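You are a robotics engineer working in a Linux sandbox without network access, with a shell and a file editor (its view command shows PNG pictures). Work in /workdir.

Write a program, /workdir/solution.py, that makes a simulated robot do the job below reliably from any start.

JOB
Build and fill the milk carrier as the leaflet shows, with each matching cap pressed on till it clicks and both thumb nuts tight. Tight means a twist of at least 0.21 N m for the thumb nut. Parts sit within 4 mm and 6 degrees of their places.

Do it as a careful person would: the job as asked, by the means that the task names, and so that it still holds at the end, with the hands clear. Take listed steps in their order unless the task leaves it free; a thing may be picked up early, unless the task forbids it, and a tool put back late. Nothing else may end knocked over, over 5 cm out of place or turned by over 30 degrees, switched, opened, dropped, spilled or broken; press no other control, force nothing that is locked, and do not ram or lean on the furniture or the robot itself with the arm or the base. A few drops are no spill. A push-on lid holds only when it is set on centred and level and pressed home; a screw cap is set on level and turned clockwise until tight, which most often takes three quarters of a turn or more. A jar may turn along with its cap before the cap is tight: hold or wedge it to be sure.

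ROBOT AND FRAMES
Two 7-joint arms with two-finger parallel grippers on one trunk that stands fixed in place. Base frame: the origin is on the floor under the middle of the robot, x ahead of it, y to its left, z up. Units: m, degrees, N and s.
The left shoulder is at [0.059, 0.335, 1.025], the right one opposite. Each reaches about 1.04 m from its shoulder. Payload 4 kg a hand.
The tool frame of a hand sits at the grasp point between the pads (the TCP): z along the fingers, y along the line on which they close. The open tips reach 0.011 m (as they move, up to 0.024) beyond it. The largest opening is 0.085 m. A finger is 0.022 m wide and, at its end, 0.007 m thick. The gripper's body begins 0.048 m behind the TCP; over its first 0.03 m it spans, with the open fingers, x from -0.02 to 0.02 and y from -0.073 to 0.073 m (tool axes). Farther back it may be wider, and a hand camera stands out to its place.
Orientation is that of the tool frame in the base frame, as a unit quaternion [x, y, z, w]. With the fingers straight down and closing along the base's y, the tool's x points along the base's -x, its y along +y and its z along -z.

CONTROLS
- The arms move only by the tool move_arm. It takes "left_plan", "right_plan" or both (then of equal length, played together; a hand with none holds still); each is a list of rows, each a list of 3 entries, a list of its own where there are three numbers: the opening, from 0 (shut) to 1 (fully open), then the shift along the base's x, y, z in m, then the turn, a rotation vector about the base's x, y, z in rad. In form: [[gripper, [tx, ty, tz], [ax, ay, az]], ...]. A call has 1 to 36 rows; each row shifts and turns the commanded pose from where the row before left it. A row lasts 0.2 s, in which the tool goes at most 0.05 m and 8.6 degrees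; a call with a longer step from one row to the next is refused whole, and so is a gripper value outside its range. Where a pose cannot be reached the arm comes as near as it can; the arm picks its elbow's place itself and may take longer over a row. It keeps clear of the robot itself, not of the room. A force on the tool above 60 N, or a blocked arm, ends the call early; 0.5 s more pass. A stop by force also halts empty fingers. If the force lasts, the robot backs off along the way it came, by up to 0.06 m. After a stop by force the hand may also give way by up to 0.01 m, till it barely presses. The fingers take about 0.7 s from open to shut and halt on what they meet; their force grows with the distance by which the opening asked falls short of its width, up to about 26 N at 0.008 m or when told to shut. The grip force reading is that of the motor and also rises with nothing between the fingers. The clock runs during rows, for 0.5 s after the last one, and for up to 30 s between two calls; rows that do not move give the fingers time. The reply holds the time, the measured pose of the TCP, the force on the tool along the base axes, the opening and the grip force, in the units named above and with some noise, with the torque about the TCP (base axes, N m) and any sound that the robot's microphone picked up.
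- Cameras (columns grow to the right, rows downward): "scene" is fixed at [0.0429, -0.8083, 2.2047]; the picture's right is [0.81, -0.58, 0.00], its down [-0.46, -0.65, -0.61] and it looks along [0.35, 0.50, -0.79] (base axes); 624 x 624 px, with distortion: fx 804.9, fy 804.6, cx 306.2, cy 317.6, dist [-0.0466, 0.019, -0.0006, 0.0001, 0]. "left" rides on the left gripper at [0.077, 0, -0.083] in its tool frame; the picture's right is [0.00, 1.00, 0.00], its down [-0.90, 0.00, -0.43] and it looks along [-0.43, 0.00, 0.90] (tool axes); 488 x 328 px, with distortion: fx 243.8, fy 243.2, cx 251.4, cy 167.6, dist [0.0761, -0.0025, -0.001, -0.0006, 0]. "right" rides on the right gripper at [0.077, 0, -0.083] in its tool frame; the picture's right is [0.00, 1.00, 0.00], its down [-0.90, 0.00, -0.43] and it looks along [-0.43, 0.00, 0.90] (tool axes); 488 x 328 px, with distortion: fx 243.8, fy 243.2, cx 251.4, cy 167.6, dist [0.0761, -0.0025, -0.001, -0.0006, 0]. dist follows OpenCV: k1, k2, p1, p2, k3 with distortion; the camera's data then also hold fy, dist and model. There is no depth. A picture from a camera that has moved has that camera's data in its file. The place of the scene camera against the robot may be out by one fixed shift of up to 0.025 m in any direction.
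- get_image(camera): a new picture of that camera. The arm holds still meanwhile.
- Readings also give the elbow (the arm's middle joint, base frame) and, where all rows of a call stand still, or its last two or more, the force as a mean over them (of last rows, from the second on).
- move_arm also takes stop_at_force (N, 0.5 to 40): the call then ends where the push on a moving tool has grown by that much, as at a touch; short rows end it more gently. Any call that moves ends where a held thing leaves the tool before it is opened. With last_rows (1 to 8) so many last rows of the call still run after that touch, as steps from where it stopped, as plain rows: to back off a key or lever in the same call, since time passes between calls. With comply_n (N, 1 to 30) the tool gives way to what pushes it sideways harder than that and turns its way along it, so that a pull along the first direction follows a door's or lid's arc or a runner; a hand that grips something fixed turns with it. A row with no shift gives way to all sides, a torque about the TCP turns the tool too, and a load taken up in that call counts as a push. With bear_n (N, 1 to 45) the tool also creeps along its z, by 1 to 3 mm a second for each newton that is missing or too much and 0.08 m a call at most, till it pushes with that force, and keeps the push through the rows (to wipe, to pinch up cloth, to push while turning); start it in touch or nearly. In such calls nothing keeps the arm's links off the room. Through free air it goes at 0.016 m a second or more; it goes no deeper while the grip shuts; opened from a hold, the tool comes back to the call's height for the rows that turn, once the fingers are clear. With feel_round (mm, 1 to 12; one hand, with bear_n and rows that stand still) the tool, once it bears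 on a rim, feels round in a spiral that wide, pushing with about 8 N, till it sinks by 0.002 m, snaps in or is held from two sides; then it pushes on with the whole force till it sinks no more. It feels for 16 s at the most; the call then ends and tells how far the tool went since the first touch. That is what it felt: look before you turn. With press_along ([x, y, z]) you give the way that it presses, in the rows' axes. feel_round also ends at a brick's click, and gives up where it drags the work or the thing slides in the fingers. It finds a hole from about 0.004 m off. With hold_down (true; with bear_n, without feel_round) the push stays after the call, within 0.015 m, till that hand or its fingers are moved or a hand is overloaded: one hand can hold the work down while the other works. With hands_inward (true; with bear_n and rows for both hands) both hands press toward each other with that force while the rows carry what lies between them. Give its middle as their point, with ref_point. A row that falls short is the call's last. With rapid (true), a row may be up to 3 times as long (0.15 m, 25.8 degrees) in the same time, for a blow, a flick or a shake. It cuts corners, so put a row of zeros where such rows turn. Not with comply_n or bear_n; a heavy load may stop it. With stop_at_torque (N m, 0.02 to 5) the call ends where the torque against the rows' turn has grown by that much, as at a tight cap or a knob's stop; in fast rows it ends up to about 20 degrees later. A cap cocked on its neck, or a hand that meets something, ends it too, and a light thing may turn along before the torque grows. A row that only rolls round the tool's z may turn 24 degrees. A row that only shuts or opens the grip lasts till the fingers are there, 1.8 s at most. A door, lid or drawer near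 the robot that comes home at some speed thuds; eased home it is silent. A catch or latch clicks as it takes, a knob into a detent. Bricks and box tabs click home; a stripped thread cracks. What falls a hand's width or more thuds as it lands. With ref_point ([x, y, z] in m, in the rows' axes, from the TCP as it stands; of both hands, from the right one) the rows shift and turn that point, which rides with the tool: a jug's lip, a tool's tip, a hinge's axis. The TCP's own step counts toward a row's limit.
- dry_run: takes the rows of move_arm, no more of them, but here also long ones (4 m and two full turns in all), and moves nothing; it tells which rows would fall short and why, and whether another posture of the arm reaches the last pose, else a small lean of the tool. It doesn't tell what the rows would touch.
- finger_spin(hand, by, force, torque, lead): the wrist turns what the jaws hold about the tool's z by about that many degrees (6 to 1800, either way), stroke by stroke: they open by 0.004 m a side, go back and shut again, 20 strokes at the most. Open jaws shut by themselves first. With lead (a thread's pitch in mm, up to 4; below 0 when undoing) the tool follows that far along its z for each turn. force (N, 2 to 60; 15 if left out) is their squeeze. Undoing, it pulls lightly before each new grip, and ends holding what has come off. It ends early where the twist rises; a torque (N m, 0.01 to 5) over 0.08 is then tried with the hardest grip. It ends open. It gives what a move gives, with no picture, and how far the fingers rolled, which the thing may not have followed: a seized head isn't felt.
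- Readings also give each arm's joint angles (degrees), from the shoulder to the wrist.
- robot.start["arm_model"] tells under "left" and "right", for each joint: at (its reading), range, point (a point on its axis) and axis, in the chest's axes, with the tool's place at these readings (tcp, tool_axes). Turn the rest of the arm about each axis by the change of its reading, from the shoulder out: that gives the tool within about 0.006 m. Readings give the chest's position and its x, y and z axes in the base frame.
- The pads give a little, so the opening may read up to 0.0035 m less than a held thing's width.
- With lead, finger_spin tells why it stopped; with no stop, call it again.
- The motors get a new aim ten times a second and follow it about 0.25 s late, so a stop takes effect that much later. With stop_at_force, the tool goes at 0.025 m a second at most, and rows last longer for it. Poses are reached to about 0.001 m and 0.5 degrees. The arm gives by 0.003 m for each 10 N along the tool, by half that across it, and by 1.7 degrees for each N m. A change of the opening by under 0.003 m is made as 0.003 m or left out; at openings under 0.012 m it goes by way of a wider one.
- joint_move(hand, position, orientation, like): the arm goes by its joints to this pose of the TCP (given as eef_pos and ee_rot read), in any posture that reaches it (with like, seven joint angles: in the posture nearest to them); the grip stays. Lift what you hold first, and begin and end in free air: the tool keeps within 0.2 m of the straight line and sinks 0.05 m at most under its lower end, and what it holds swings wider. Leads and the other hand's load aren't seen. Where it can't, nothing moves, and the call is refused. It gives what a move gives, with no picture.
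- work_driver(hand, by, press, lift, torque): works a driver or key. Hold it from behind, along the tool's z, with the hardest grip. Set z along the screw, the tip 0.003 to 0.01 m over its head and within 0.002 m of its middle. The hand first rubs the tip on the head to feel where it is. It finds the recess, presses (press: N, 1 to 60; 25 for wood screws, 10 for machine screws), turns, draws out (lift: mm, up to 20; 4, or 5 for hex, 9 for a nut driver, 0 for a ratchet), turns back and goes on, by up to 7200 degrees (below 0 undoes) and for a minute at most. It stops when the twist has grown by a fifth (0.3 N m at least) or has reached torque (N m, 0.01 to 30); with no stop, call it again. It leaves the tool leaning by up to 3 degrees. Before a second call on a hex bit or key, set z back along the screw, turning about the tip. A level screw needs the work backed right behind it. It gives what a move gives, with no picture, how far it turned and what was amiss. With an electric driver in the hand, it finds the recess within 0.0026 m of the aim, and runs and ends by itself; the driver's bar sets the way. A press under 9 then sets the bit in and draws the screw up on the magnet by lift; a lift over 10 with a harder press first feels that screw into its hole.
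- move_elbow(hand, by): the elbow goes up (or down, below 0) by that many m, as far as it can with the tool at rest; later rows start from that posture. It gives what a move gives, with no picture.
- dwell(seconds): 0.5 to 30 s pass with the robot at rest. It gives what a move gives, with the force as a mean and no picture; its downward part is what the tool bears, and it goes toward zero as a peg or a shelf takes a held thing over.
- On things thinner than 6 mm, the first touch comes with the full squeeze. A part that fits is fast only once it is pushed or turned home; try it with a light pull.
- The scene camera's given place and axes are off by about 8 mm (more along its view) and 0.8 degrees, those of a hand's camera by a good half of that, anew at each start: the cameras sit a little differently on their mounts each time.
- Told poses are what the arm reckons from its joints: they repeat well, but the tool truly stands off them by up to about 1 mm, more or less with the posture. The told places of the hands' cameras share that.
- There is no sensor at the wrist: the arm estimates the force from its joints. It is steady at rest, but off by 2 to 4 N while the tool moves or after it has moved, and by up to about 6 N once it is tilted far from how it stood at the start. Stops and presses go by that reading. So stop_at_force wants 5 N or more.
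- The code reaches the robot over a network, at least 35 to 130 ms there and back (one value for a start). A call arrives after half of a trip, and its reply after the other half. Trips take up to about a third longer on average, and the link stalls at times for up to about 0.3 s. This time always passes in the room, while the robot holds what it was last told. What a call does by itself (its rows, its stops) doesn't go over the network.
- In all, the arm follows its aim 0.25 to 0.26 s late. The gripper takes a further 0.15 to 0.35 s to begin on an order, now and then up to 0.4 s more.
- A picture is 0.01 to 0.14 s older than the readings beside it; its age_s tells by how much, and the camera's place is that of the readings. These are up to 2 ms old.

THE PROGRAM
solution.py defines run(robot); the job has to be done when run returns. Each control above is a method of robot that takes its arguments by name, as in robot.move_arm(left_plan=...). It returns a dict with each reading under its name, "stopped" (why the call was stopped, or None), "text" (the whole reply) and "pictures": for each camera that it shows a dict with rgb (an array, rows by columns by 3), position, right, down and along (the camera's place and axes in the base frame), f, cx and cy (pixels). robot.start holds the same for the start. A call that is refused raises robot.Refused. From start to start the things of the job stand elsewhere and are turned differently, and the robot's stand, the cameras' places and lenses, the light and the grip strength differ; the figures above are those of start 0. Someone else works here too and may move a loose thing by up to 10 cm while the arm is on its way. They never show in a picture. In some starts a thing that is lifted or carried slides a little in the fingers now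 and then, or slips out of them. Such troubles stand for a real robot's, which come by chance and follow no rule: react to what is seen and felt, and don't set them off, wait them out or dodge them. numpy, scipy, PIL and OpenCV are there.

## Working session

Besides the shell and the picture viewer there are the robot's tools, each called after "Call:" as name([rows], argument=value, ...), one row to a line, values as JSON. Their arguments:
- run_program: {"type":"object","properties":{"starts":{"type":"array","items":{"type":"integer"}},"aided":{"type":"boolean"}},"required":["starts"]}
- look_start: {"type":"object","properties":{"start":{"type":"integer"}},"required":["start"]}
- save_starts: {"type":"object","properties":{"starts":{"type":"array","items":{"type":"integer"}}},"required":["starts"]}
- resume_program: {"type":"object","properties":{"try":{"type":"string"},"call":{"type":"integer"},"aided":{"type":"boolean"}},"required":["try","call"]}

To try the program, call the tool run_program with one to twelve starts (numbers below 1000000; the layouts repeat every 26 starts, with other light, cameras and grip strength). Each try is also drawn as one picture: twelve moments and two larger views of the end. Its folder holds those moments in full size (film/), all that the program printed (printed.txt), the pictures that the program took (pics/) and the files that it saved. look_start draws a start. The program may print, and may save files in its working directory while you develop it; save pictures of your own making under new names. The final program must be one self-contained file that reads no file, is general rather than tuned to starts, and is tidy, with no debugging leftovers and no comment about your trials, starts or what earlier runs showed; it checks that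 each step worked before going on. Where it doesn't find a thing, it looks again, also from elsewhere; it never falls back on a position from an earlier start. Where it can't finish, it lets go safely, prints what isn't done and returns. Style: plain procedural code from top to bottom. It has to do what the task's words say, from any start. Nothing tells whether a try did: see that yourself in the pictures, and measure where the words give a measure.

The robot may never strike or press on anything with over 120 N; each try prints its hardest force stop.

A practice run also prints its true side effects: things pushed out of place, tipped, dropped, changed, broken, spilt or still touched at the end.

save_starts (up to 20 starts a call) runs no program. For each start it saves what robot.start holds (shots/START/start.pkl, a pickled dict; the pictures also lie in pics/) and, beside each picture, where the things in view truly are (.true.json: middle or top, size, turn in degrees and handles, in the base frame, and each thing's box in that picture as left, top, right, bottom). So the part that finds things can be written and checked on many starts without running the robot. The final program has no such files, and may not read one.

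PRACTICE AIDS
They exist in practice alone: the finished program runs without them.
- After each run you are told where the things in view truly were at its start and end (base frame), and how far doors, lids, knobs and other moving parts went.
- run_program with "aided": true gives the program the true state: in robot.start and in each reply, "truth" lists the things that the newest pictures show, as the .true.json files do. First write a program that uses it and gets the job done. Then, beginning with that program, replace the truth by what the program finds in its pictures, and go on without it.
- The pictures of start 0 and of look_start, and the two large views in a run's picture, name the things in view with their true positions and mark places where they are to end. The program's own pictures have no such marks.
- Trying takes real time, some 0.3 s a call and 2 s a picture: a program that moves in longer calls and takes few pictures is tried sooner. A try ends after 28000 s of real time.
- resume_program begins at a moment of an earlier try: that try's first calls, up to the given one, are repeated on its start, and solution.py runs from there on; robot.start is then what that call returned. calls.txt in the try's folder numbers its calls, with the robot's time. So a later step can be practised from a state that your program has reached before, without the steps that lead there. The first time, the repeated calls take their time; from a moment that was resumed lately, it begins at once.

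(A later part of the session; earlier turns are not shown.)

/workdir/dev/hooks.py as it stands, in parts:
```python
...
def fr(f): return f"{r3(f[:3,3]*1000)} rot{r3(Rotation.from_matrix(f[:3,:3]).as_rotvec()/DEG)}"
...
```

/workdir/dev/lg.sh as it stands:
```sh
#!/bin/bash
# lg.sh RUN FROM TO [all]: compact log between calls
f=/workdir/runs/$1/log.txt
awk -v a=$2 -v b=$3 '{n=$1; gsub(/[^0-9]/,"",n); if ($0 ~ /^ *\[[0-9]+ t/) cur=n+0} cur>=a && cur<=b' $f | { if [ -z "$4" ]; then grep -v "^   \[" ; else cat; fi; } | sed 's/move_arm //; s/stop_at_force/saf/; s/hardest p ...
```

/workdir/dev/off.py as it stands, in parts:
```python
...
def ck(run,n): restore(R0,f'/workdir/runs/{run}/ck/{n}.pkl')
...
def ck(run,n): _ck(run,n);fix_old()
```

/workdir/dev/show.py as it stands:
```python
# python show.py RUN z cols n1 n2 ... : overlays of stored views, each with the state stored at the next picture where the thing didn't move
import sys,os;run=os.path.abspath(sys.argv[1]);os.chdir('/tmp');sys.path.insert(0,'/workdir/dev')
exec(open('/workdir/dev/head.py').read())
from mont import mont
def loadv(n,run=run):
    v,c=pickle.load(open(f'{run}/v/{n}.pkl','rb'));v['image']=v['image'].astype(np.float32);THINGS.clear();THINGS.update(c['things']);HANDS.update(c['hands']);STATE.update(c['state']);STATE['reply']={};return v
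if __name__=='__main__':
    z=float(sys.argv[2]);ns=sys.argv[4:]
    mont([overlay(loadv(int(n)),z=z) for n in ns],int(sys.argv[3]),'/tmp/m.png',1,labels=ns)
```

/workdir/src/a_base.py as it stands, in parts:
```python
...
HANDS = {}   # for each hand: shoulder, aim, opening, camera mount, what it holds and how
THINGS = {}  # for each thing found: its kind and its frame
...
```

Call:
run_program(starts=[157,160,161,162,163,167,172,174,175,176,177,178])

```text
start 157: the program ran to its end; ended at 1479 s after 568 calls; force stops 0; side effects: none; picture: runs/038_start157/film.png
truly, at the start (base frame, m): carrier floor middle [0.714, -0.01, 0.844], turned -94.0 degrees; end board middle [0.765, 0.395, 0.835], turned -95.0 degrees; side board middle [0.757, 0.304, 0.78], turned -5.0 degrees; short divider middle [0.749, 0.198, 0.775], turned -95.0 degrees; freezer block middle [0.537, 0.012, 0.792], turned -137.0 degrees; end board middle [0.761, 0.347, 0.835], turned -95.0 degrees; side board middle [0.755, 0.27, 0.78], turned -5.0 degrees; short divider middle [0.746, 0.167, 0.775], turned -95.0 degrees; freezer block middle [0.756, -0.21, 0.792], turned 126.0 degrees; long divider middle [0.752, 0.234, 0.775], turned -5.0 degrees; handle bar middle [0.861, -0.057, 0.748], turned -92.0 degrees; plain milk bottle middle [0.632, -0.219, 0.81], turned -82.0 degrees; cacao milk bottle middle [0.566, -0.312, 0.81], turned 36.0 degrees; cacao milk bottle middle [0.806, -0.325, 0.81], turned -79.0 degrees; plain milk bottle middle [0.644, -0.402, 0.81], turned -4.0 degrees; thumb nut middle [0.569, 0.09, 0.748], turned -23.0 degrees
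truly, at the end (base frame, m): carrier floor middle [0.604, -0.001, 0.844], turned -86.0 degrees; end board middle [0.598, 0.087, 0.833], turned 94.0 degrees; side board middle [0.535, -0.005, 0.792], turned -86.0 degrees; short divider middle [0.606, -0.019, 0.787], turned -86.0 degrees; freezer block middle [0.568, -0.003, 0.809], turned -86.0 degrees; end board middle [0.61, -0.089, 0.833], turned -86.0 degrees; side board middle [0.673, 0.004, 0.792], turned -86.0 degrees; short divider middle [0.604, 0.017, 0.787], turned -86.0 degrees; freezer block middle [0.639, 0.003, 0.809], turned 94.0 degrees; long divider middle [0.604, -0.001, 0.787], turned -86.0 degrees; handle bar middle [0.604, -0.001, 0.924], turned -86.0 degrees; plain milk bottle middle [0.565, 0.048, 0.827], turned -34.0 degrees; cacao milk bottle middle [0.572, -0.054, 0.827], turned 129.0 degrees; cacao milk bottle middle [0.637, 0.052, 0.827], turned -2.0 degrees; plain milk bottle middle [0.643, -0.049, 0.827], turned 60.0 degrees; thumb nut middle [0.596, 0.107, 0.94], turned -26.0 degrees
FA nut 1 75
[568] [127] 118 wall 0.18 jm 16

start 160: the program ran to its end; ended at 1391 s after 530 calls; force stops 0; side effects: none; picture: runs/038_start160/film.png
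truly, at the start (base frame, m): carrier floor middle [0.703, -0.03, 0.844], turned -90.0 degrees; end board middle [0.712, 0.362, 0.835], turned -90.0 degrees; side board middle [0.712, 0.271, 0.78], turned 0.0 degrees; short divider middle [0.712, 0.165, 0.775], turned -90.0 degrees; freezer block middle [0.876, -0.352, 0.792], turned 8.0 degrees; end board middle [0.712, 0.314, 0.835], turned -90.0 degrees; side board middle [0.712, 0.237, 0.78], turned 0.0 degrees; short divider middle [0.712, 0.133, 0.775], turned -90.0 degrees; freezer block middle [0.548, -0.04, 0.792], turned 99.0 degrees; long divider middle [0.712, 0.201, 0.775], turned 0.0 degrees; handle bar middle [0.848, -0.032, 0.748], turned -85.0 degrees; plain milk bottle middle [0.71, -0.242, 0.81], turned 12.0 degrees; cacao milk bottle middle [0.532, -0.351, 0.81], turned -94.0 degrees; cacao milk bottle middle [0.735, -0.329, 0.81], turned 101.0 degrees; plain milk bottle middle [0.857, -0.214, 0.81], turned -87.0 degrees; thumb nut middle [0.621, -0.232, 0.748], turned -72.0 degrees
truly, at the end (base frame, m): carrier floor middle [0.603, -0.037, 0.844], turned -86.0 degrees; end board middle [0.598, 0.05, 0.833], turned 94.0 degrees; side board middle [0.672, -0.034, 0.792], turned -87.0 degrees; short divider middle [0.603, -0.055, 0.787], turned -87.0 degrees; freezer block middle [0.567, -0.039, 0.809], turned 93.0 degrees; end board middle [0.608, -0.126, 0.833], turned -87.0 degrees; side board middle [0.534, -0.042, 0.792], turned -87.0 degrees; short divider middle [0.602, -0.02, 0.787], turned -87.0 degrees; freezer block middle [0.638, -0.036, 0.809], turned 93.0 degrees; long divider middle [0.602, -0.037, 0.787], turned -87.0 degrees; handle bar middle [0.603, -0.038, 0.924],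 turned -87.0 degrees; plain milk bottle middle [0.564, 0.011, 0.827], turned 59.0 degrees; cacao milk bottle middle [0.635, 0.016, 0.827], turned -16.0 degrees; cacao milk bottle middle [0.57, -0.091, 0.827], turned -166.0 degrees; plain milk bottle middle [0.642, -0.087, 0.827], turned -160.0 degrees; thumb nut middle [0.61, -0.145, 0.94], turned -69.0 degrees
[530] [120] 108 wall 0.12 jm 0

start 161: the program ran to its end; ended at 1532 s after 687 calls; force stops 0; side effects: none; picture: runs/038_start161/film.png
truly, at the start (base frame, m): carrier floor middle [0.697, 0.037, 0.844], turned -95.0 degrees; end board middle [0.75, 0.464, 0.835], turned -89.0 degrees; side board middle [0.752, 0.373, 0.78], turned 1.0 degrees; short divider middle [0.754, 0.267, 0.775], turned -89.0 degrees; freezer block middle [0.547, -0.143, 0.792], turned -133.0 degrees; end board middle [0.751, 0.416, 0.835], turned -89.0 degrees; side board middle [0.753, 0.339, 0.78], turned 1.0 degrees; short divider middle [0.755, 0.235, 0.775], turned -89.0 degrees; freezer block middle [0.793, -0.359, 0.792], turned 179.0 degrees; long divider middle [0.753, 0.303, 0.775], turned 1.0 degrees; handle bar middle [0.863, -0.011, 0.748], turned -90.0 degrees; plain milk bottle middle [0.564, -0.256, 0.81], turned 41.0 degrees; cacao milk bottle middle [0.68, -0.275, 0.81], turned 78.0 degrees; cacao milk bottle middle [0.887, -0.25, 0.81], turned -128.0 degrees; plain milk bottle middle [0.581, -0.344, 0.81], turned -75.0 degrees; thumb nut middle [0.707, -0.174, 0.748], turned -141.0 degrees
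truly, at the end (base frame, m): carrier floor middle [0.603, 0.056, 0.844], turned -86.0 degrees; end board middle [0.597, 0.144, 0.833], turned 94.0 degrees; side board middle [0.534, 0.05, 0.792], turned -86.0 degrees; short divider middle [0.604, 0.037, 0.787], turned -86.0 degrees; freezer block middle [0.637, 0.057, 0.809], turned -86.0 degrees; end board middle [0.609, -0.033, 0.833], turned -86.0 degrees; side board middle [0.671, 0.059, 0.792], turned -86.0 degrees; short divider middle [0.602, 0.072, 0.787], turned -86.0 degrees; freezer block middle [0.567, 0.052, 0.809], turned 94.0 degrees; long divider middle [0.603, 0.055, 0.787], turned -86.0 degrees; handle bar middle [0.602, 0.056, 0.924], turned -86.0 degrees; plain milk bottle middle [0.642, 0.007, 0.827], turned 105.0 degrees; cacao milk bottle middle [0.57, 0.001, 0.827], turned 173.0 degrees; cacao milk bottle middle [0.635, 0.109, 0.827], turned -48.0 degrees; plain milk bottle middle [0.565, 0.103, 0.827], turned -12.0 degrees; thumb nut middle [0.61, -0.052, 0.94], turned -122.0 degrees
FA bar 1 113
WD 441
[687] [132] 122 wall 0.11 jm 0

start 162: the program ran to its end; ended at 1712 s after 707 calls; force stops 0; side effects: none; picture: runs/038_start162/film.png
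truly, at the start (base frame, m): carrier floor middle [0.703, -0.03, 0.844], turned -90.0 degrees; end board middle [0.686, 0.374, 0.835], turned -89.0 degrees; side board middle [0.687, 0.283, 0.78], turned 1.0 degrees; short divider middle [0.688, 0.177, 0.775], turned -89.0 degrees; freezer block middle [0.542, -0.19, 0.792], turned -37.0 degrees; end board middle [0.686, 0.326, 0.835], turned -89.0 degrees; side board middle [0.687, 0.249, 0.78], turned 1.0 degrees; short divider middle [0.688, 0.145, 0.775], turned -89.0 degrees; freezer block middle [0.764, -0.349, 0.792], turned -78.0 degrees; long divider middle [0.687, 0.213, 0.775], turned 1.0 degrees; handle bar middle [0.831, 0.114, 0.748], turned 95.0 degrees; plain milk bottle middle [0.815, -0.23, 0.81], turned -100.0 degrees; cacao milk bottle middle [0.675, -0.321, 0.81], turned -55.0 degrees; cacao milk bottle middle [0.686, -0.215, 0.81], turned -167.0 degrees; plain milk bottle middle [0.578, -0.359, 0.81], turned -159.0 degrees; thumb nut middle [0.552, -0.047, 0.748], turned 66.0 degrees
truly, at the end (base frame, m): carrier floor middle [0.605, -0.027, 0.844], turned -86.0 degrees; end board middle [0.599, 0.062, 0.833], turned 94.0 degrees; side board middle [0.674, -0.022, 0.792], turned -86.0 degrees; short divider middle [0.604, -0.009, 0.787], turned 94.0 degrees; freezer block middle [0.57, -0.029, 0.809], turned 94.0 degrees; end board middle [0.611, -0.115, 0.833], turned -86.0 degrees; side board middle [0.536, -0.032, 0.792], turned -86.0 degrees; short divider middle [0.606, -0.045, 0.787], turned -86.0 degrees; freezer block middle [0.64, -0.024, 0.809], turned -85.0 degrees; long divider middle [0.604, -0.027, 0.787], turned -86.0 degrees; handle bar middle [0.605, -0.027, 0.924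], turned 94.0 degrees; plain milk bottle middle [0.644, -0.075, 0.827], turned -36.0 degrees; cacao milk bottle middle [0.572, -0.08, 0.827], turned 39.0 degrees; cacao milk bottle middle [0.637, 0.026, 0.827], turned -102.0 degrees; plain milk bottle middle [0.566, 0.02, 0.827], turned -95.0 degrees; thumb nut middle [0.597, 0.081, 0.94], turned -17.0 degrees
FA cap 3 73
DROP nut 1 103 z 23
LF nut 1 121 0.22 tilt0 z0
DROP short divider 2 282 z 96
LF short divider 2 298 0.35 tilt0 z19
DROP nut 2 598 z 32
LF nut 2 612 0.24 tilt44 z0
[707] [167] 200 wall 0.12 jm 22

start 163: the program ran to its end; ended at 636 s after 294 calls; force stops 0; side effects: none; picture: runs/038_start163/film.png
truly, at the start (base frame, m): carrier floor middle [0.709, -0.079, 0.844], turned -91.0 degrees; end board middle [0.758, 0.352, 0.835], turned -99.0 degrees; side board middle [0.743, 0.262, 0.78], turned -9.0 degrees; short divider middle [0.726, 0.158, 0.775], turned -99.0 degrees; freezer block middle [0.516, -0.104, 0.792], turned -176.0 degrees; end board middle [0.751, 0.305, 0.835], turned -99.0 degrees; side board middle [0.738, 0.229, 0.78], turned -9.0 degrees; short divider middle [0.721, 0.126, 0.775], turned -99.0 degrees; freezer block middle [0.532, -0.268, 0.792], turned -137.0 degrees; long divider middle [0.732, 0.193, 0.775], turned -9.0 degrees; handle bar middle [0.852, -0.108, 0.748], turned -84.0 degrees; plain milk bottle middle [0.699, -0.263, 0.81], turned -59.0 degrees; cacao milk bottle middle [0.605, -0.426, 0.81], turned 115.0 degrees; cacao milk bottle middle [0.612, -0.279, 0.81], turned -7.0 degrees; plain milk bottle middle [0.839, -0.285, 0.81], turned 86.0 degrees; thumb nut middle [0.577, -0.04, 0.748], turned -168.0 degrees
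truly, at the end (base frame, m): carrier floor middle [0.604, -0.042, 0.844], turned -86.0 degrees; end board middle [0.733, 0.054, 0.787], turned -116.0 degrees; side board middle [0.743, 0.258, 0.78], turned -9.0 degrees; short divider middle [0.727, 0.162, 0.775], turned -99.0 degrees; freezer block middle [0.724, -0.379, 0.792], turned 120.0 degrees; end board middle [0.61, -0.129, 0.833], turned -86.0 degrees; side board middle [0.737, 0.224, 0.78], turned -9.0 degrees; short divider middle [0.721, 0.127, 0.775], turned -99.0 degrees; freezer block middle [0.532, -0.268, 0.792], turned -137.0 degrees; long divider middle [0.732, 0.193, 0.775], turned -9.0 degrees; handle bar middle [0.805, -0.124, 0.748], turned -61.0 degrees; plain milk bottle middle [0.699, -0.263, 0.81], turned -59.0 degrees; cacao milk bottle middle [0.605, -0.426, 0.81], turned 115.0 degrees; cacao milk bottle middle [0.612, -0.279, 0.81], turned -7.0 degrees; plain milk bottle middle [0.839, -0.285, 0.81], turned 86.0 degrees; thumb nut middle [0.565, 0.139, 0.748], turned -143.0 degrees
FA nut 2 90
WD 226
DROP end board 2 259 z 56
LF end board 2 276 0.23 tilt101 z14
LF end board 2 288 0.29 tilt101 z14
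TROUBLE 288 the end board could not be moved to a better place
TROUBLE 290 the end board could not be moved to a better place
TROUBLE 291 the end board could not be moved to a better place
TROUBLE 292 the end board could not be moved to a better place
Not finished: the end board could not be moved to a better place. Not in place: 1 x end board, 1 x long divider, 2 x side board, 2 x short divider, 2 x block, 4 x bottle, 4 x cap, 1 x bar, 2 x nut. The thumb nuts are not known to be tight.
[294] [62] 203 wall 0.11 jm 0

start 167: the program ran to its end; ended at 1523 s after 589 calls; force stops 0; side effects: none; picture: runs/038_start167/film.png
truly, at the start (base frame, m): carrier floor middle [0.687, 0.031, 0.844], turned -93.0 degrees; end board middle [0.758, 0.435, 0.835], turned -96.0 degrees; side board middle [0.749, 0.345, 0.78], turned -6.0 degrees; short divider middle [0.738, 0.239, 0.775], turned -96.0 degrees; freezer block middle [0.686, -0.182, 0.792], turned 25.0 degrees; end board middle [0.753, 0.387, 0.835], turned -96.0 degrees; side board middle [0.745, 0.311, 0.78], turned -6.0 degrees; short divider middle [0.735, 0.207, 0.775], turned -96.0 degrees; freezer block middle [0.541, -0.103, 0.792], turned -167.0 degrees; long divider middle [0.742, 0.275, 0.775], turned -6.0 degrees; handle bar middle [0.84, 0.031, 0.748], turned -77.0 degrees; plain milk bottle middle [0.792, -0.214, 0.81], turned -178.0 degrees; cacao milk bottle middle [0.865, -0.336, 0.81], turned -51.0 degrees; cacao milk bottle middle [0.541, 0.008, 0.81], turned -25.0 degrees; plain milk bottle middle [0.584, -0.342, 0.81], turned -58.0 degrees; thumb nut middle [0.608, -0.269, 0.748], turned 97.0 degrees
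truly, at the end (base frame, m): carrier floor middle [0.604, 0.04, 0.844], turned -86.0 degrees; end board middle [0.598, 0.128, 0.833], turned 94.0 degrees; side board middle [0.536, 0.035, 0.792], turned -86.0 degrees; short divider middle [0.606, 0.021, 0.787], turned -85.0 degrees; freezer block middle [0.569, 0.037, 0.809], turned -86.0 degrees; end board middle [0.611, -0.048, 0.833], turned -86.0 degrees; side board middle [0.674, 0.044, 0.792], turned -86.0 degrees; short divider middle [0.604, 0.057, 0.787], turned -86.0 degrees; freezer block middle [0.64, 0.042, 0.809], turned 94.0 degrees; long divider middle [0.605, 0.039, 0.787], turned -86.0 degrees; handle bar middle [0.604, 0.041, 0.924], turned -86.0 degrees; plain milk bottle middle [0.643, -0.009, 0.827], turned -113.0 degrees; cacao milk bottle middle [0.637, 0.092, 0.827], turned 9.0 degrees; cacao milk bottle middle [0.572, -0.015, 0.827], turned 42.0 degrees; plain milk bottle middle [0.567, 0.086, 0.827], turned 6.0 degrees; thumb nut middle [0.596, 0.148, 0.94], turned 134.0 degrees
DROP end board 1 91 z 85
LF end board 1 107 0.20 tilt0 z6
DROP nut 2 509 z 24
LF nut 2 523 0.25 tilt39 z-0
[589] [134] 177 wall 0.11 jm 5

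start 172: the program ran to its end; ended at 1325 s after 509 calls; force stops 0; side effects: none; picture: runs/038_start172/film.png
truly, at the start (base frame, m): carrier floor middle [0.703, -0.08, 0.844], turned -90.0 degrees; end board middle [0.747, 0.322, 0.835], turned -92.0 degrees; side board middle [0.744, 0.231, 0.78], turned -2.0 degrees; short divider middle [0.74, 0.125, 0.775], turned -92.0 degrees; freezer block middle [0.544, -0.058, 0.792], turned -81.0 degrees; end board middle [0.745, 0.274, 0.835], turned -92.0 degrees; side board middle [0.742, 0.197, 0.78], turned -2.0 degrees; short divider middle [0.739, 0.093, 0.775], turned -92.0 degrees; freezer block middle [0.784, -0.379, 0.792], turned -34.0 degrees; long divider middle [0.741, 0.161, 0.775], turned -2.0 degrees; handle bar middle [0.824, -0.184, 0.748], turned 92.0 degrees; plain milk bottle middle [0.833, -0.468, 0.81], turned -127.0 degrees; cacao milk bottle middle [0.747, -0.297, 0.81], turned 73.0 degrees; cacao milk bottle middle [0.694, -0.376, 0.81], turned -177.0 degrees; plain milk bottle middle [0.554, -0.409, 0.81], turned 178.0 degrees; thumb nut middle [0.572, -0.307, 0.748], turned -45.0 degrees
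truly, at the end (base frame, m): carrier floor middle [0.605, -0.079, 0.844], turned -86.0 degrees; end board middle [0.61, -0.166, 0.833], turned -86.0 degrees; side board middle [0.673, -0.073, 0.792], turned -86.0 degrees; short divider middle [0.606, -0.096, 0.787], turned -86.0 degrees; freezer block middle [0.64, -0.075, 0.809], turned -86.0 degrees; end board middle [0.599, 0.009, 0.833], turned 94.0 degrees; side board middle [0.536, -0.083, 0.792], turned -86.0 degrees; short divider middle [0.603, -0.061, 0.787], turned -86.0 degrees; freezer block middle [0.569, -0.081, 0.809], turned -86.0 degrees; long divider middle [0.605, -0.079, 0.787], turned -86.0 degrees; handle bar middle [0.604, -0.078, 0.924], turned -86.0 degrees; plain milk bottle middle [0.643, -0.126, 0.827], turned 177.0 degrees; cacao milk bottle middle [0.573, -0.132, 0.827], turned 167.0 degrees; cacao milk bottle middle [0.636, -0.025, 0.827], turned -83.0 degrees; plain milk bottle middle [0.567, -0.031, 0.827], turned -103.0 degrees; thumb nut middle [0.612, -0.186, 0.94], turned -25.0 degrees
[509] [112] 104 wall 0.12 jm 2

start 174: the program ran to its end; ended at 1359 s after 508 calls; force stops 0; side effects: none; picture: runs/038_start174/film.png
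truly, at the start (base frame, m): carrier floor middle [0.668, -0.097, 0.844], turned -85.0 degrees; end board middle [0.7, 0.347, 0.835], turned -82.0 degrees; side board middle [0.713, 0.257, 0.78], turned 8.0 degrees; short divider middle [0.728, 0.152, 0.775], turned -82.0 degrees; freezer block middle [0.581, -0.333, 0.792], turned -153.0 degrees; end board middle [0.707, 0.299, 0.835], turned -82.0 degrees; side board middle [0.718, 0.223, 0.78], turned 8.0 degrees; short divider middle [0.733, 0.12, 0.775], turned -82.0 degrees; freezer block middle [0.515, -0.272, 0.792], turned 168.0 degrees; long divider middle [0.723, 0.187, 0.775], turned 8.0 degrees; handle bar middle [0.884, -0.136, 0.748], turned 89.0 degrees; plain milk bottle middle [0.758, -0.436, 0.81], turned 65.0 degrees; cacao milk bottle middle [0.657, -0.454, 0.81], turned 53.0 degrees; cacao milk bottle middle [0.503, -0.189, 0.81], turned 69.0 degrees; plain milk bottle middle [0.537, -0.416, 0.81], turned -79.0 degrees; thumb nut middle [0.552, 0.24, 0.748], turned 46.0 degrees
truly, at the end (base frame, m): carrier floor middle [0.605, -0.062, 0.844], turned -86.0 degrees; end board middle [0.611, -0.15, 0.833], turned -86.0 degrees; side board middle [0.674, -0.057, 0.792], turned -86.0 degrees; short divider middle [0.607, -0.08, 0.787], turned -86.0 degrees; freezer block middle [0.641, -0.06, 0.809], turned -86.0 degrees; end board middle [0.599, 0.026, 0.833], turned 94.0 degrees; side board middle [0.536, -0.067, 0.792], turned -86.0 degrees; short divider middle [0.604, -0.044, 0.787], turned -86.0 degrees; freezer block middle [0.57, -0.065, 0.809], turned 94.0 degrees; long divider middle [0.606, -0.062, 0.787], turned -86.0 degrees; handle bar middle [0.605, -0.063, 0.924], turned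 94.0 degrees; plain milk bottle middle [0.644, -0.11, 0.827], turned 143.0 degrees; cacao milk bottle middle [0.638, -0.01, 0.827], turned 162.0 degrees; cacao milk bottle middle [0.573, -0.116, 0.827], turned 148.0 degrees; plain milk bottle middle [0.567, -0.014, 0.827], turned 0.0 degrees; thumb nut middle [0.597, 0.046, 0.94], turned -44.0 degrees
FA cap 4 357
[508] [118] 112 wall 0.11 jm 2

start 175: the program ran to its end; ended at 1304 s after 518 calls; force stops 0; side effects: none; picture: runs/038_start175/film.png
truly, at the start (base frame, m): carrier floor middle [0.396, -0.601, 0.844], turned -131.0 degrees; end board middle [0.698, -0.332, 0.835], turned -135.0 degrees; side board middle [0.634, -0.397, 0.78], turned -45.0 degrees; short divider middle [0.559, -0.472, 0.775], turned -135.0 degrees; freezer block middle [0.187, -0.695, 0.792], turned 137.0 degrees; end board middle [0.664, -0.366, 0.835], turned -135.0 degrees; side board middle [0.61, -0.421, 0.78], turned -45.0 degrees; short divider middle [0.537, -0.495, 0.775], turned -135.0 degrees; freezer block middle [0.211, -0.945, 0.792], turned -120.0 degrees; long divider middle [0.585, -0.446, 0.775], turned -45.0 degrees; handle bar middle [0.525, -0.709, 0.748], turned -134.0 degrees; plain milk bottle middle [0.353, -0.812, 0.81], turned -23.0 degrees; cacao milk bottle middle [0.128, -0.624, 0.81], turned -24.0 degrees; cacao milk bottle middle [0.306, -0.927, 0.81], turned -149.0 degrees; plain milk bottle middle [0.075, -0.692, 0.81], turned 29.0 degrees; thumb nut middle [0.268, -0.723, 0.748], turned -126.0 degrees
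truly, at the end (base frame, m): carrier floor middle [0.396, -0.601, 0.844], turned -131.0 degrees; end board middle [0.454, -0.535, 0.833], turned 49.0 degrees; side board middle [0.344, -0.555, 0.792], turned 49.0 degrees; short divider middle [0.407, -0.588, 0.787], turned -131.0 degrees; freezer block middle [0.37, -0.579, 0.809], turned -131.0 degrees; end board middle [0.338, -0.667, 0.833], turned -131.0 degrees; side board middle [0.448, -0.646, 0.792], turned 49.0 degrees; short divider middle [0.384, -0.615, 0.787], turned -131.0 degrees; freezer block middle [0.421, -0.625, 0.809], turned -131.0 degrees; long divider middle [0.396, -0.601, 0.787], turned 49.0 degrees; handle bar middle [0.396, -0.601, 0.924], turned -131.0 degrees; plain milk bottle middle [0.401, -0.54, 0.827], turned 57.0 degrees; cacao milk bottle middle [0.457, -0.587, 0.827], turned -49.0 degrees; cacao milk bottle middle [0.336, -0.615, 0.827], turned 171.0 degrees; plain milk bottle middle [0.389, -0.663, 0.827], turned 95.0 degrees; thumb nut middle [0.467, -0.52, 0.94], turned 150.0 degrees
DROP side board 2 165 z 76
LF side board 2 182 0.30 tilt9 z4
[518] [110] 116 wall 0.21 jm 0

start 176: the program ran to its end; ended at 1481 s after 679 calls; force stops 0; side effects: none; picture: runs/038_start176/film.png
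truly, at the start (base frame, m): carrier floor middle [0.703, 0.02, 0.844], turned -90.0 degrees; end board middle [0.725, 0.423, 0.835], turned -93.0 degrees; side board middle [0.721, 0.332, 0.78], turned -3.0 degrees; short divider middle [0.716, 0.226, 0.775], turned -93.0 degrees; freezer block middle [0.634, -0.153, 0.792], turned 163.0 degrees; end board middle [0.723, 0.375, 0.835], turned -93.0 degrees; side board middle [0.719, 0.298, 0.78], turned -3.0 degrees; short divider middle [0.714, 0.194, 0.775], turned -93.0 degrees; freezer block middle [0.704, -0.366, 0.792], turned 45.0 degrees; long divider middle [0.717, 0.262, 0.775], turned -3.0 degrees; handle bar middle [0.833, 0.021, 0.748], turned -81.0 degrees; plain milk bottle middle [0.65, -0.239, 0.81], turned 21.0 degrees; cacao milk bottle middle [0.554, -0.211, 0.81], turned -52.0 degrees; cacao milk bottle middle [0.745, -0.207, 0.81], turned -125.0 degrees; plain milk bottle middle [0.562, -0.312, 0.81], turned 92.0 degrees; thumb nut middle [0.552, -0.082, 0.748], turned -114.0 degrees
truly, at the end (base frame, m): carrier floor middle [0.606, 0.022, 0.844], turned -87.0 degrees; end board middle [0.795, 0.109, 0.805], turned 120.0 degrees; side board middle [0.092, 0.178, 0.05], turned -48.0 degrees; short divider middle [0.694, -0.008, 0.794], turned -89.0 degrees; freezer block middle [0.619, 0.007, 0.784], turned 91.0 degrees; end board middle [0.82, -0.172, 0.761], turned 13.0 degrees; side board middle [0.789, 0.022, 0.752], turned -89.0 degrees; short divider middle [0.692, 0.028, 0.793], turned -88.0 degrees; freezer block middle [0.763, 0.011, 0.778], turned 93.0 degrees; long divider middle [0.689, 0.009, 0.786], turned -88.0 degrees; handle bar middle [0.844, 0.019, 0.748], turned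 -79.0 degrees; plain milk bottle middle [0.776, -0.049, 0.78], turned 87.0 degrees; cacao milk bottle middle [0.648, -0.042, 0.808], turned 58.0 degrees; cacao milk bottle middle [0.774, 0.064, 0.78], turned -68.0 degrees; plain milk bottle middle [0.643, 0.067, 0.808], turned 136.0 degrees; thumb nut middle [0.621, -0.379, 0.748], turned -155.0 degrees
WD 200
FA bar 1 513
LF bar 1 529 0.08 none
LF bar 1 561 0.06 none
LF bar 1 574 0.12 tilt74 z0
LF bar 1 589 0.08 none
LF bar 1 601 0.13 tilt86 z13
LF bar 1 611 0.10 tilt0 z0
FA nut 1 611
LF nut 1 634 0.03 none
LF nut 1 663 0.05 none
LF nut 1 673 0.14 tilt0 z0
TROUBLE 673 the bar could not be moved to a better place
TROUBLE 675 the bar could not be moved to a better place
TROUBLE 676 the bar could not be moved to a better place
TROUBLE 677 the bar could not be moved to a better place
Not finished: the bar could not be moved to a better place. Not in place: 1 x bar, 2 x nut. The thumb nuts are not known to be tight.
[679] [170] 320 wall 0.11 jm 4

start 177: the program ran to its end; ended at 1129 s after 652 calls; force stops 0; side effects: none; picture: runs/038_start177/film.png
truly, at the start (base frame, m): carrier floor middle [0.72, 0.1, 0.844], turned -91.0 degrees; end board middle [0.738, 0.528, 0.835], turned -92.0 degrees; side board middle [0.735, 0.438, 0.78], turned -2.0 degrees; short divider middle [0.731, 0.332, 0.775], turned -92.0 degrees; freezer block middle [0.826, -0.262, 0.792], turned -64.0 degrees; end board middle [0.736, 0.481, 0.835], turned -92.0 degrees; side board middle [0.734, 0.404, 0.78], turned -2.0 degrees; short divider middle [0.73, 0.3, 0.775], turned -92.0 degrees; freezer block middle [0.561, 0.197, 0.792], turned 89.0 degrees; long divider middle [0.733, 0.368, 0.775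], turned -2.0 degrees; handle bar middle [0.849, 0.113, 0.748], turned -97.0 degrees; plain milk bottle middle [0.573, -0.105, 0.81], turned -75.0 degrees; cacao milk bottle middle [0.721, -0.085, 0.81], turned 94.0 degrees; cacao milk bottle middle [0.73, -0.18, 0.81], turned -50.0 degrees; plain milk bottle middle [0.567, -0.195, 0.81], turned -60.0 degrees; thumb nut middle [0.56, 0.111, 0.748], turned 56.0 degrees
truly, at the end (base frame, m): carrier floor middle [0.603, 0.127, 0.844], turned -86.0 degrees; end board middle [0.597, 0.215, 0.833], turned 95.0 degrees; side board middle [0.734, 0.431, 0.78], turned -3.0 degrees; short divider middle [0.729, 0.33, 0.775], turned -93.0 degrees; freezer block middle [0.826, -0.262, 0.792], turned -64.0 degrees; end board middle [0.61, 0.04, 0.833], turned -86.0 degrees; side board middle [0.732, 0.397, 0.78], turned -3.0 degrees; short divider middle [0.727, 0.294, 0.775], turned -93.0 degrees; freezer block middle [0.663, -0.259, 0.792], turned 60.0 degrees; long divider middle [0.604, 0.127, 0.787], turned -85.0 degrees; handle bar middle [0.796, 0.109, 0.748], turned -76.0 degrees; plain milk bottle middle [0.573, -0.105, 0.81], turned -75.0 degrees; cacao milk bottle middle [0.721, -0.085, 0.81], turned 94.0 degrees; cacao milk bottle middle [0.73, -0.18, 0.81], turned -50.0 degrees; plain milk bottle middle [0.567, -0.195, 0.81], turned -60.0 degrees; thumb nut middle [0.644, -0.16, 0.748], turned 27.0 degrees
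DROP nut 2 95 z 39
LF nut 2 114 0.23 tilt0 z0
FA rack 302
MISS 311
LF long divider 321 0.20 tilt0 z5
MISS 328
LF long divider 338 0.21 tilt0 z5
FA rack 361
FA rack 367
FA rack 373
FA rack 379
FA rack 385
FA rack 391
FA rack 397
FA rack 403
FA rack 409
FA rack 415
FA rack 421
FA rack 427
TROUBLE 429 the side board could not be seated
FA rack 435
FA rack 441
FA rack 447
FA rack 453
FA rack 459
FA rack 465
FA rack 471
FA rack 477
FA rack 483
FA rack 489
FA rack 495
FA rack 501
TROUBLE 503 the side board could not be seated
FA rack 509
FA rack 515
FA rack 521
FA rack 527
FA rack 533
FA rack 539
FA rack 545
FA rack 551
FA rack 557
FA rack 563
FA rack 569
FA rack 575
TROUBLE 577 the side board could not be seated
FA rack 583
FA rack 589
FA rack 595
FA rack 601
FA rack 607
FA rack 613
FA rack 619
FA rack 625
FA rack 631
FA rack 637
FA rack 643
FA rack 649
TROUBLE 651 the side board could not be seated
Not finished: the side board could not be seated. Not in place: 2 x side board, 2 x short divider, 2 x block, 4 x bottle, 4 x cap, 1 x bar, 2 x nut. The thumb nuts are not known to be tight.
[652] [226] 286 wall 0.19 jm 0

start 178: the program ran to its end; ended at 1193 s after 442 calls; force stops 0; side effects: none; picture: runs/038_start178/film.png
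truly, at the start (base frame, m): carrier floor middle [0.426, -0.626, 0.844], turned -141.0 degrees; end board middle [0.715, -0.335, 0.835], turned -134.0 degrees; side board middle [0.652, -0.4, 0.78], turned -44.0 degrees; short divider middle [0.577, -0.475, 0.775], turned -134.0 degrees; freezer block middle [0.294, -0.537, 0.792], turned 4.0 degrees; end board middle [0.682, -0.369, 0.835], turned -134.0 degrees; side board middle [0.628, -0.424, 0.78], turned -44.0 degrees; short divider middle [0.555, -0.498, 0.775], turned -134.0 degrees; freezer block middle [0.087, -0.765, 0.792], turned -104.0 degrees; long divider middle [0.603, -0.45, 0.775], turned -44.0 degrees; handle bar middle [0.63, -0.653, 0.748], turned 42.0 degrees; plain milk bottle middle [0.295, -0.93, 0.81], turned -27.0 degrees; cacao milk bottle middle [0.211, -0.676, 0.81], turned -118.0 degrees; cacao milk bottle middle [0.386, -0.869, 0.81], turned 163.0 degrees; plain milk bottle middle [0.276, -0.764, 0.81], turned -140.0 degrees; thumb nut middle [0.518, -0.761, 0.748], turned 31.0 degrees
truly, at the end (base frame, m): carrier floor middle [0.426, -0.626, 0.844], turned -141.0 degrees; end board middle [0.495, -0.57, 0.833], turned 39.0 degrees; side board middle [0.383, -0.571, 0.792], turned 39.0 degrees; short divider middle [0.411, -0.636, 0.787], turned -141.0 degrees; freezer block middle [0.404, -0.597, 0.809], turned -141.0 degrees; end board middle [0.357, -0.681, 0.833], turned -141.0 degrees; side board middle [0.469, -0.679, 0.792], turned 39.0 degrees; short divider middle [0.44, -0.614, 0.787], turned -141.0 degrees; freezer block middle [0.448, -0.653, 0.809], turned -141.0 degrees; long divider middle [0.425, -0.625, 0.787], turned 39.0 degrees; handle bar middle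 [0.426, -0.625, 0.924], turned 39.0 degrees; plain milk bottle middle [0.409, -0.685, 0.827], turned 58.0 degrees; cacao milk bottle middle [0.488, -0.621, 0.827], turned -19.0 degrees; cacao milk bottle middle [0.364, -0.629, 0.827], turned 113.0 degrees; plain milk bottle middle [0.442, -0.566, 0.827], turned -71.0 degrees; thumb nut middle [0.342, -0.694, 0.94], turned 25.0 degrees
[442] [98] 96 wall 0.21 jm 0
```

```bash
cd /workdir; grep -n "SEAT\|WITHDRAW\|thud\|CHECKPOINT" runs/038_start176/log.txt | cut -c1-110 | head -70 | awk '{printf "%s\n",$0}' | grep -v SEAT | cut -c1-120; dev/lg.sh 038_start176 490 514 a
```

```text
31:[37 t85 p15] CHECKPOINT 37 survey
50:[53 t118 p19] CHECKPOINT 53 aside
68:[68 t150 p23] CHECKPOINT 68 aside
93:[92 t203 p30] CHECKPOINT 92 room
123:[114 t244 p35] CHECKPOINT 114 seated end board
246:[200 t346 p39] WITHDRAW
271:[219 t372 p43] CHECKPOINT 219 seated end board
297:[238 t409 p48] CHECKPOINT 238 seated long divider
326:[260 t449 p53] CHECKPOINT 260 seated side board
359:[286 t491 p58] CHECKPOINT 286 seated side board
386:[305 t526 p63] CHECKPOINT 305 seated short divider
418:[329 t563 p68] CHECKPOINT 329 seated short divider
445:[350 t604 p72] CHECKPOINT 350 seated block
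470:[369 t639 p76] CHECKPOINT 369 seated block
495:[387 t677 p79] CHECKPOINT 387 seated bottle
520:[405 t716 p82] CHECKPOINT 405 seated bottle
542:[419 t747 p85] CHECKPOINT 419 seated bottle
564:[434 t779 p88] CHECKPOINT 434 seated bottle
589:[452 t816 p92] CHECKPOINT 452 seated cap
615:[471 t853 p96] CHECKPOINT 471 seated cap
643:[492 t898 p100] CHECKPOINT 492 seated cap
669:[511 t933 p104] CHECKPOINT 511 seated cap
672:   [512 t939] move_arm left 24 {} pos[794.4, 49.4, 934.4] F[2.6, -1.4, 3.1] op37.1 j[3, 65, -29, 32, -4, 6
789:[673 t1430 p170] CHECKPOINT 673 trouble
791:[675 t1462 p170] CHECKPOINT 675 room
796:[675 t1462 p170] CHECKPOINT 675 trouble
797:[676 t1468 p170] CHECKPOINT 676 room
802:[676 t1468 p170] CHECKPOINT 676 trouble
803:[677 t1474 p170] CHECKPOINT 677 room
808:[677 t1474 p170] CHECKPOINT 677 trouble
   [490 t897] left 5 {} pos[574.8,-34.1,924.6] F[-0.4,1.4,-0.3] op53.6 j[35,54,-4,42,5,88,20]   
[491 t897 p100] align floor [100] 0.003 share 0.63 d [-0.1,0,0] rot[0,0,-0.4]
[491 t897 p100] align cap 1 [100] 0.003 share 0.55 d [1,-0.5,0] rot[0,0,0]
[492 t898 p100] CHECKPOINT 492 seated cap
[492 t898 p100] SEAT cap [0,0,128] rot[0,0,0]
[492 t898 p100] TAKE cap 3 left 16.1 grip [-2,0,25.3] rot[179.8,0,7.9] to [568.7,69.7,884] rot[0,0,61.9]
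   [493 t903] left 14 {} pos[513.2,290.6,928.4] F[0.5,2.5,3] op66.8 j[11,23,8,101,-4,51,-1]   
   [495 t904] left 4 {} pos[513.8,290.4,804.9] F[-1,1.8,1.5] op66.8 j[9,35,6,109,-6,31,1]   
[496 t904 p102] align cap 3 [102] 0.003 share 0.74 d [0.1,-1.1,0] rot[0,0,0]
   [497 t907] left 10 {'saf': 8} pos[517.1,288.5,764.7] F[0.2,1.7,0.3] op66.8 j[9,40,5,109,-7,26,1]   
   [498 t909] left 2 {} pos[517.1,288.6,764.9] F[0.1,1.8,0.4] op39.9 j[9,40,5,109,-7,25,1]   
   [499 t910] left 3 {'saf': 20} pos[517.3,289.4,777.7] F[-0.3,2.2,-1] op39.9 j[9,39,5,109,-7,27,1]   
[499 t910 p102] took True
   [500 t918] left 32 {} pos[567.7,68.1,963.6] F[-0.5,1.9,0.7] op39.9 j[44,41,28,66,-13,77,-80]   
[501 t918 p103] align floor [103] 0.003 share 0.68 d [0.2,0.7,0] rot[0,0,0.2]
[501 t918 p103] align bottle 4 [103] 0.002 share 0.75 d [0,0,0] rot[0,0,0]
   [502 t920] left 1 {'saf': 8} pos[567.6,68.2,963.7] F[-0.5,2,0.7] op39.9 j[44,41,28,66,-13,77,-81]   
   [503 t921] left 1 {'saf': 8} pos[568,69.2,963.9] F[-0.8,1.5,0.8] op39.9 j[44,41,28,66,-13,77,-81]   
   [504 t922] left 1 {'saf': 8} pos[567.9,69.1,963.8] F[-0.8,1.6,0.8] op39.9 j[44,41,28,66,-13,77,-81]   
   [505 t922] left 1 {'saf': 8} pos[567.4,68,963.5] F[-0.7,1.8,0.5] op39.9 j[44,41,28,66,-13,77,-81]   
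[505 t922 p103] steered [-0.7,0.1,-0.4] rot[-0.1,-0.1,0.2]
   [506 t926] left 16 {'saf': 8} pos[568.4,68.5,910.7] F[-2.1,2.2,8.1] op39.9 j[44,43,28,71,-14,69,-80]   
[506 t926 p103] part [0.1,-0.6,1.8] rot[-0.3,0,0.2]
   [507 t928] left 7 {'saf': 35} pos[569.4,68.1,896.3] F[-4.1,4.5,19.1] op39.9 j[44,44,27,72,-15,66,-80]   {'heard': 'snap'}
[507 t928 p103] part [0.3,-1.7,-12.6] rot[-0.4,-0.2,0.2]
   [508 t930] left 2 {} pos[569.9,67.7,896.3] F[-0.9,1.3,0.3] op53.9 j[44,44,27,72,-15,66,-80]   
   [509 t932] left 5 {} pos[566.1,65.2,923.7] F[-0.9,1.2,-0.5] op53.9 j[44,43,27,70,-14,71,-81]   
[510 t932 p104] align floor [104] 0.003 share 0.57 d [-0.2,0.5,0] rot[0,0,0]
[510 t932 p104] align cap 3 [104] 0.003 share 0.80 d [0.6,-0.7,0] rot[0,0,0]
[511 t933 p104] CHECKPOINT 511 seated cap
[511 t933 p104] SEAT bar [0,0,160] rot[0,0,90]
[511 t933 p104] TAKE bar 1 left 15.5 grip [13.9,0,28.2] rot[0,-145,0] to [605.7,22.2,916] rot[0,0,92.2]
   [512 t939] left 24 {} pos[794.4,49.4,934.4] F[2.6,-1.4,3.1] op37.1 j[3,65,-29,32,-4,67,64]   {'heard': 'thud,thud,thud'}
[513 t939 p105] align bar 1 [105] 0.004 share 0.20 d [-0.9,-3.4,0] rot[0,0,-1.8]
[513 t939 p105] align nut 1 [105] 0.004 share 0.00 d [-1.2,1.1,0] rot[0,0,0]
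[513 t939 p105] FIND AGAIN bar 1
   [514 t942] left 8 {} pos[771,27.8,941.5] F[0.1,-0.8,3.2] op0 j[22,51,-1,51,0,51,0]   
```

View /workdir/runs/038_start176/film.png

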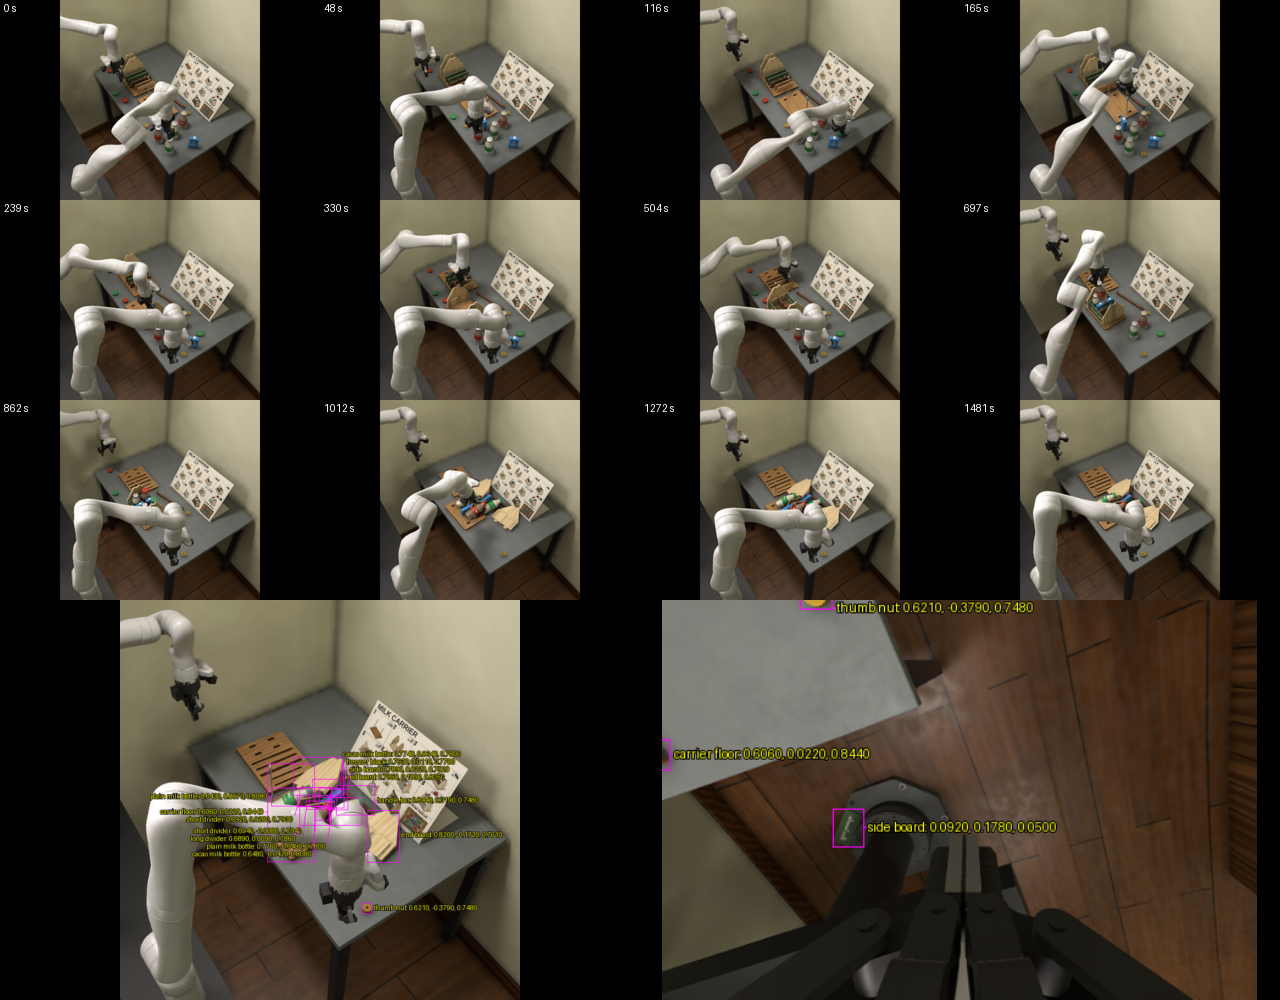

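```bash
cd /workdir; cat > /tmp/a.py <<'E'
exec(open('/workdir/dev/off.py').read())
ck('038_start176',511)
print(np.round(HANDS['left']['aim'],3), HANDS['left']['opening'])
print(fr(THINGS['floor']['at']))
E
python3 /tmp/a.py; sed -n '511,513p' runs/038_start176/calls.txt | cut -c1-1800; python3 dev/show.py runs/038_start176 1.5 2 103 104; sed -n '/^def route/,/^def low_route/p' src/d_plan.py
```

```text
[ 0.566  0.065  0.924  1.088 -0.002 -0.085] 0.054
[605.7, 22.2, 756.0] rot[0.0, 0.0, 2.2]
511 933.2 s dwell
512 939.4 s move_arm
513 939.5 s get_image
def route(side, goal):
    """The corners of a way to the goal: up above the loose things, across and down again."""
    start, outline, fixed = HANDS[side]["aim"], outline_of(side), obstacles(side)
    corners = np.array([start, (start + goal) / 2, goal])
    if np.linalg.norm((goal - start)[:2]) < 0.04 or lowest(corners, outline).min() > CRUISE:
        if not strain(side, [start, goal], outline, fixed).any():
            return [goal]
    best, least = None, np.inf
    for height in CRUISE + np.array([0, 0.045, 0.075, 0.11, 0.15]):
        via = corners
        for _ in range(2):
            via = np.array([within_reach(side, pose + UP * max(0, height - low)) for pose, low in zip(via, lowest(via, outline))])
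        cost = strain(side, [start, *via, goal], outline, fixed).sum()
        if cost < least:
            best, least = via, cost
        if cost == 0:
            break
    for _ in range(400):
        if least == 0:
            break
        via = best + DICE.normal(size=(3, 6)) * [0.02, 0.02, 0.02, 0.15, 0.06, 0.06] * DICE.choice([0, 0, 0.3, 1, 2.5], (3, 1))
        cost = strain(side, [start, *via, goal], outline, fixed).sum() + np.maximum(CRUISE - 0.005 - lowest(via[1], outline)[0], 0)
        if cost < least:
            best, least = via, cost
    if strain(side, [start, *best, goal], outline, fixed).max() > 0.004:
        raise Blocked("no clear way for the " + side + " hand")
    return [*best, goal]


def lowered(poses, outline, fixed, needed):
    """The poses at the least heights at which they have the room needed, and how far that is above their heights over the bare table."""
    poses = poses + UP * (TABLE + needed - lowest(poses, outline))[:, None]
    blocked, rise = np.flatnonzero(room(poses, outline, fixed) < needed), np.zeros(len(poses))
    rise[blocked] = 0.32
    for step in 0.32 / 2 ** np.arange(1, 7):
        rise[blocked] -= step * (room(poses[blocked] + UP * (rise[blocked, None] - step), outline, fixed) >= needed[blocked])
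    return poses + UP * rise[:, None], rise


def hazard(places, rise):
    """How badly a thing would fare if it slipped there: worse from high up, worse on top of others, worst near the table's edge."""
    inside = placed(np.linalg.inv(THINGS["table"]["at"]), places)[:, 0]
    return 1 + 4 * (rise > 0) + rise / 0.04 + (np.maximum(0.11 - inside, 0) / 0.022) ** 2


def cheapest(places, costs, first, last):
    """The numbers of the nodes on the cheapest way through a grid with these places and costs per length; None if there is none."""
    number = np.arange(costs.size).reshape(costs.shape)
    pairs = [(number[1:], number[:-1]), (number[:, 1:], number[:, :-1]), (number[1:, 1:], number[:-1, :-1]), (number[1:, :-1], number[:-1, 1:])]
    a, b = (np.concatenate([pair[k].ravel() for pair in pairs]) for k in (0, 1))
    weights = np.linalg.norm(places[a] - places[b], axis=1) * (costs.flat[a] + costs.flat[b])
    before = dijkstra(csr_matrix((weights + 1e-9, (a, b)), (costs.size,) * 2), False, last, True)[1]
    nodes = [first]
    while nodes[-1] not in (last, -9999):
        nodes.append(before[nodes[-1]])
    return nodes if nodes[-1] == last else None


def low_route(side, goal):
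```

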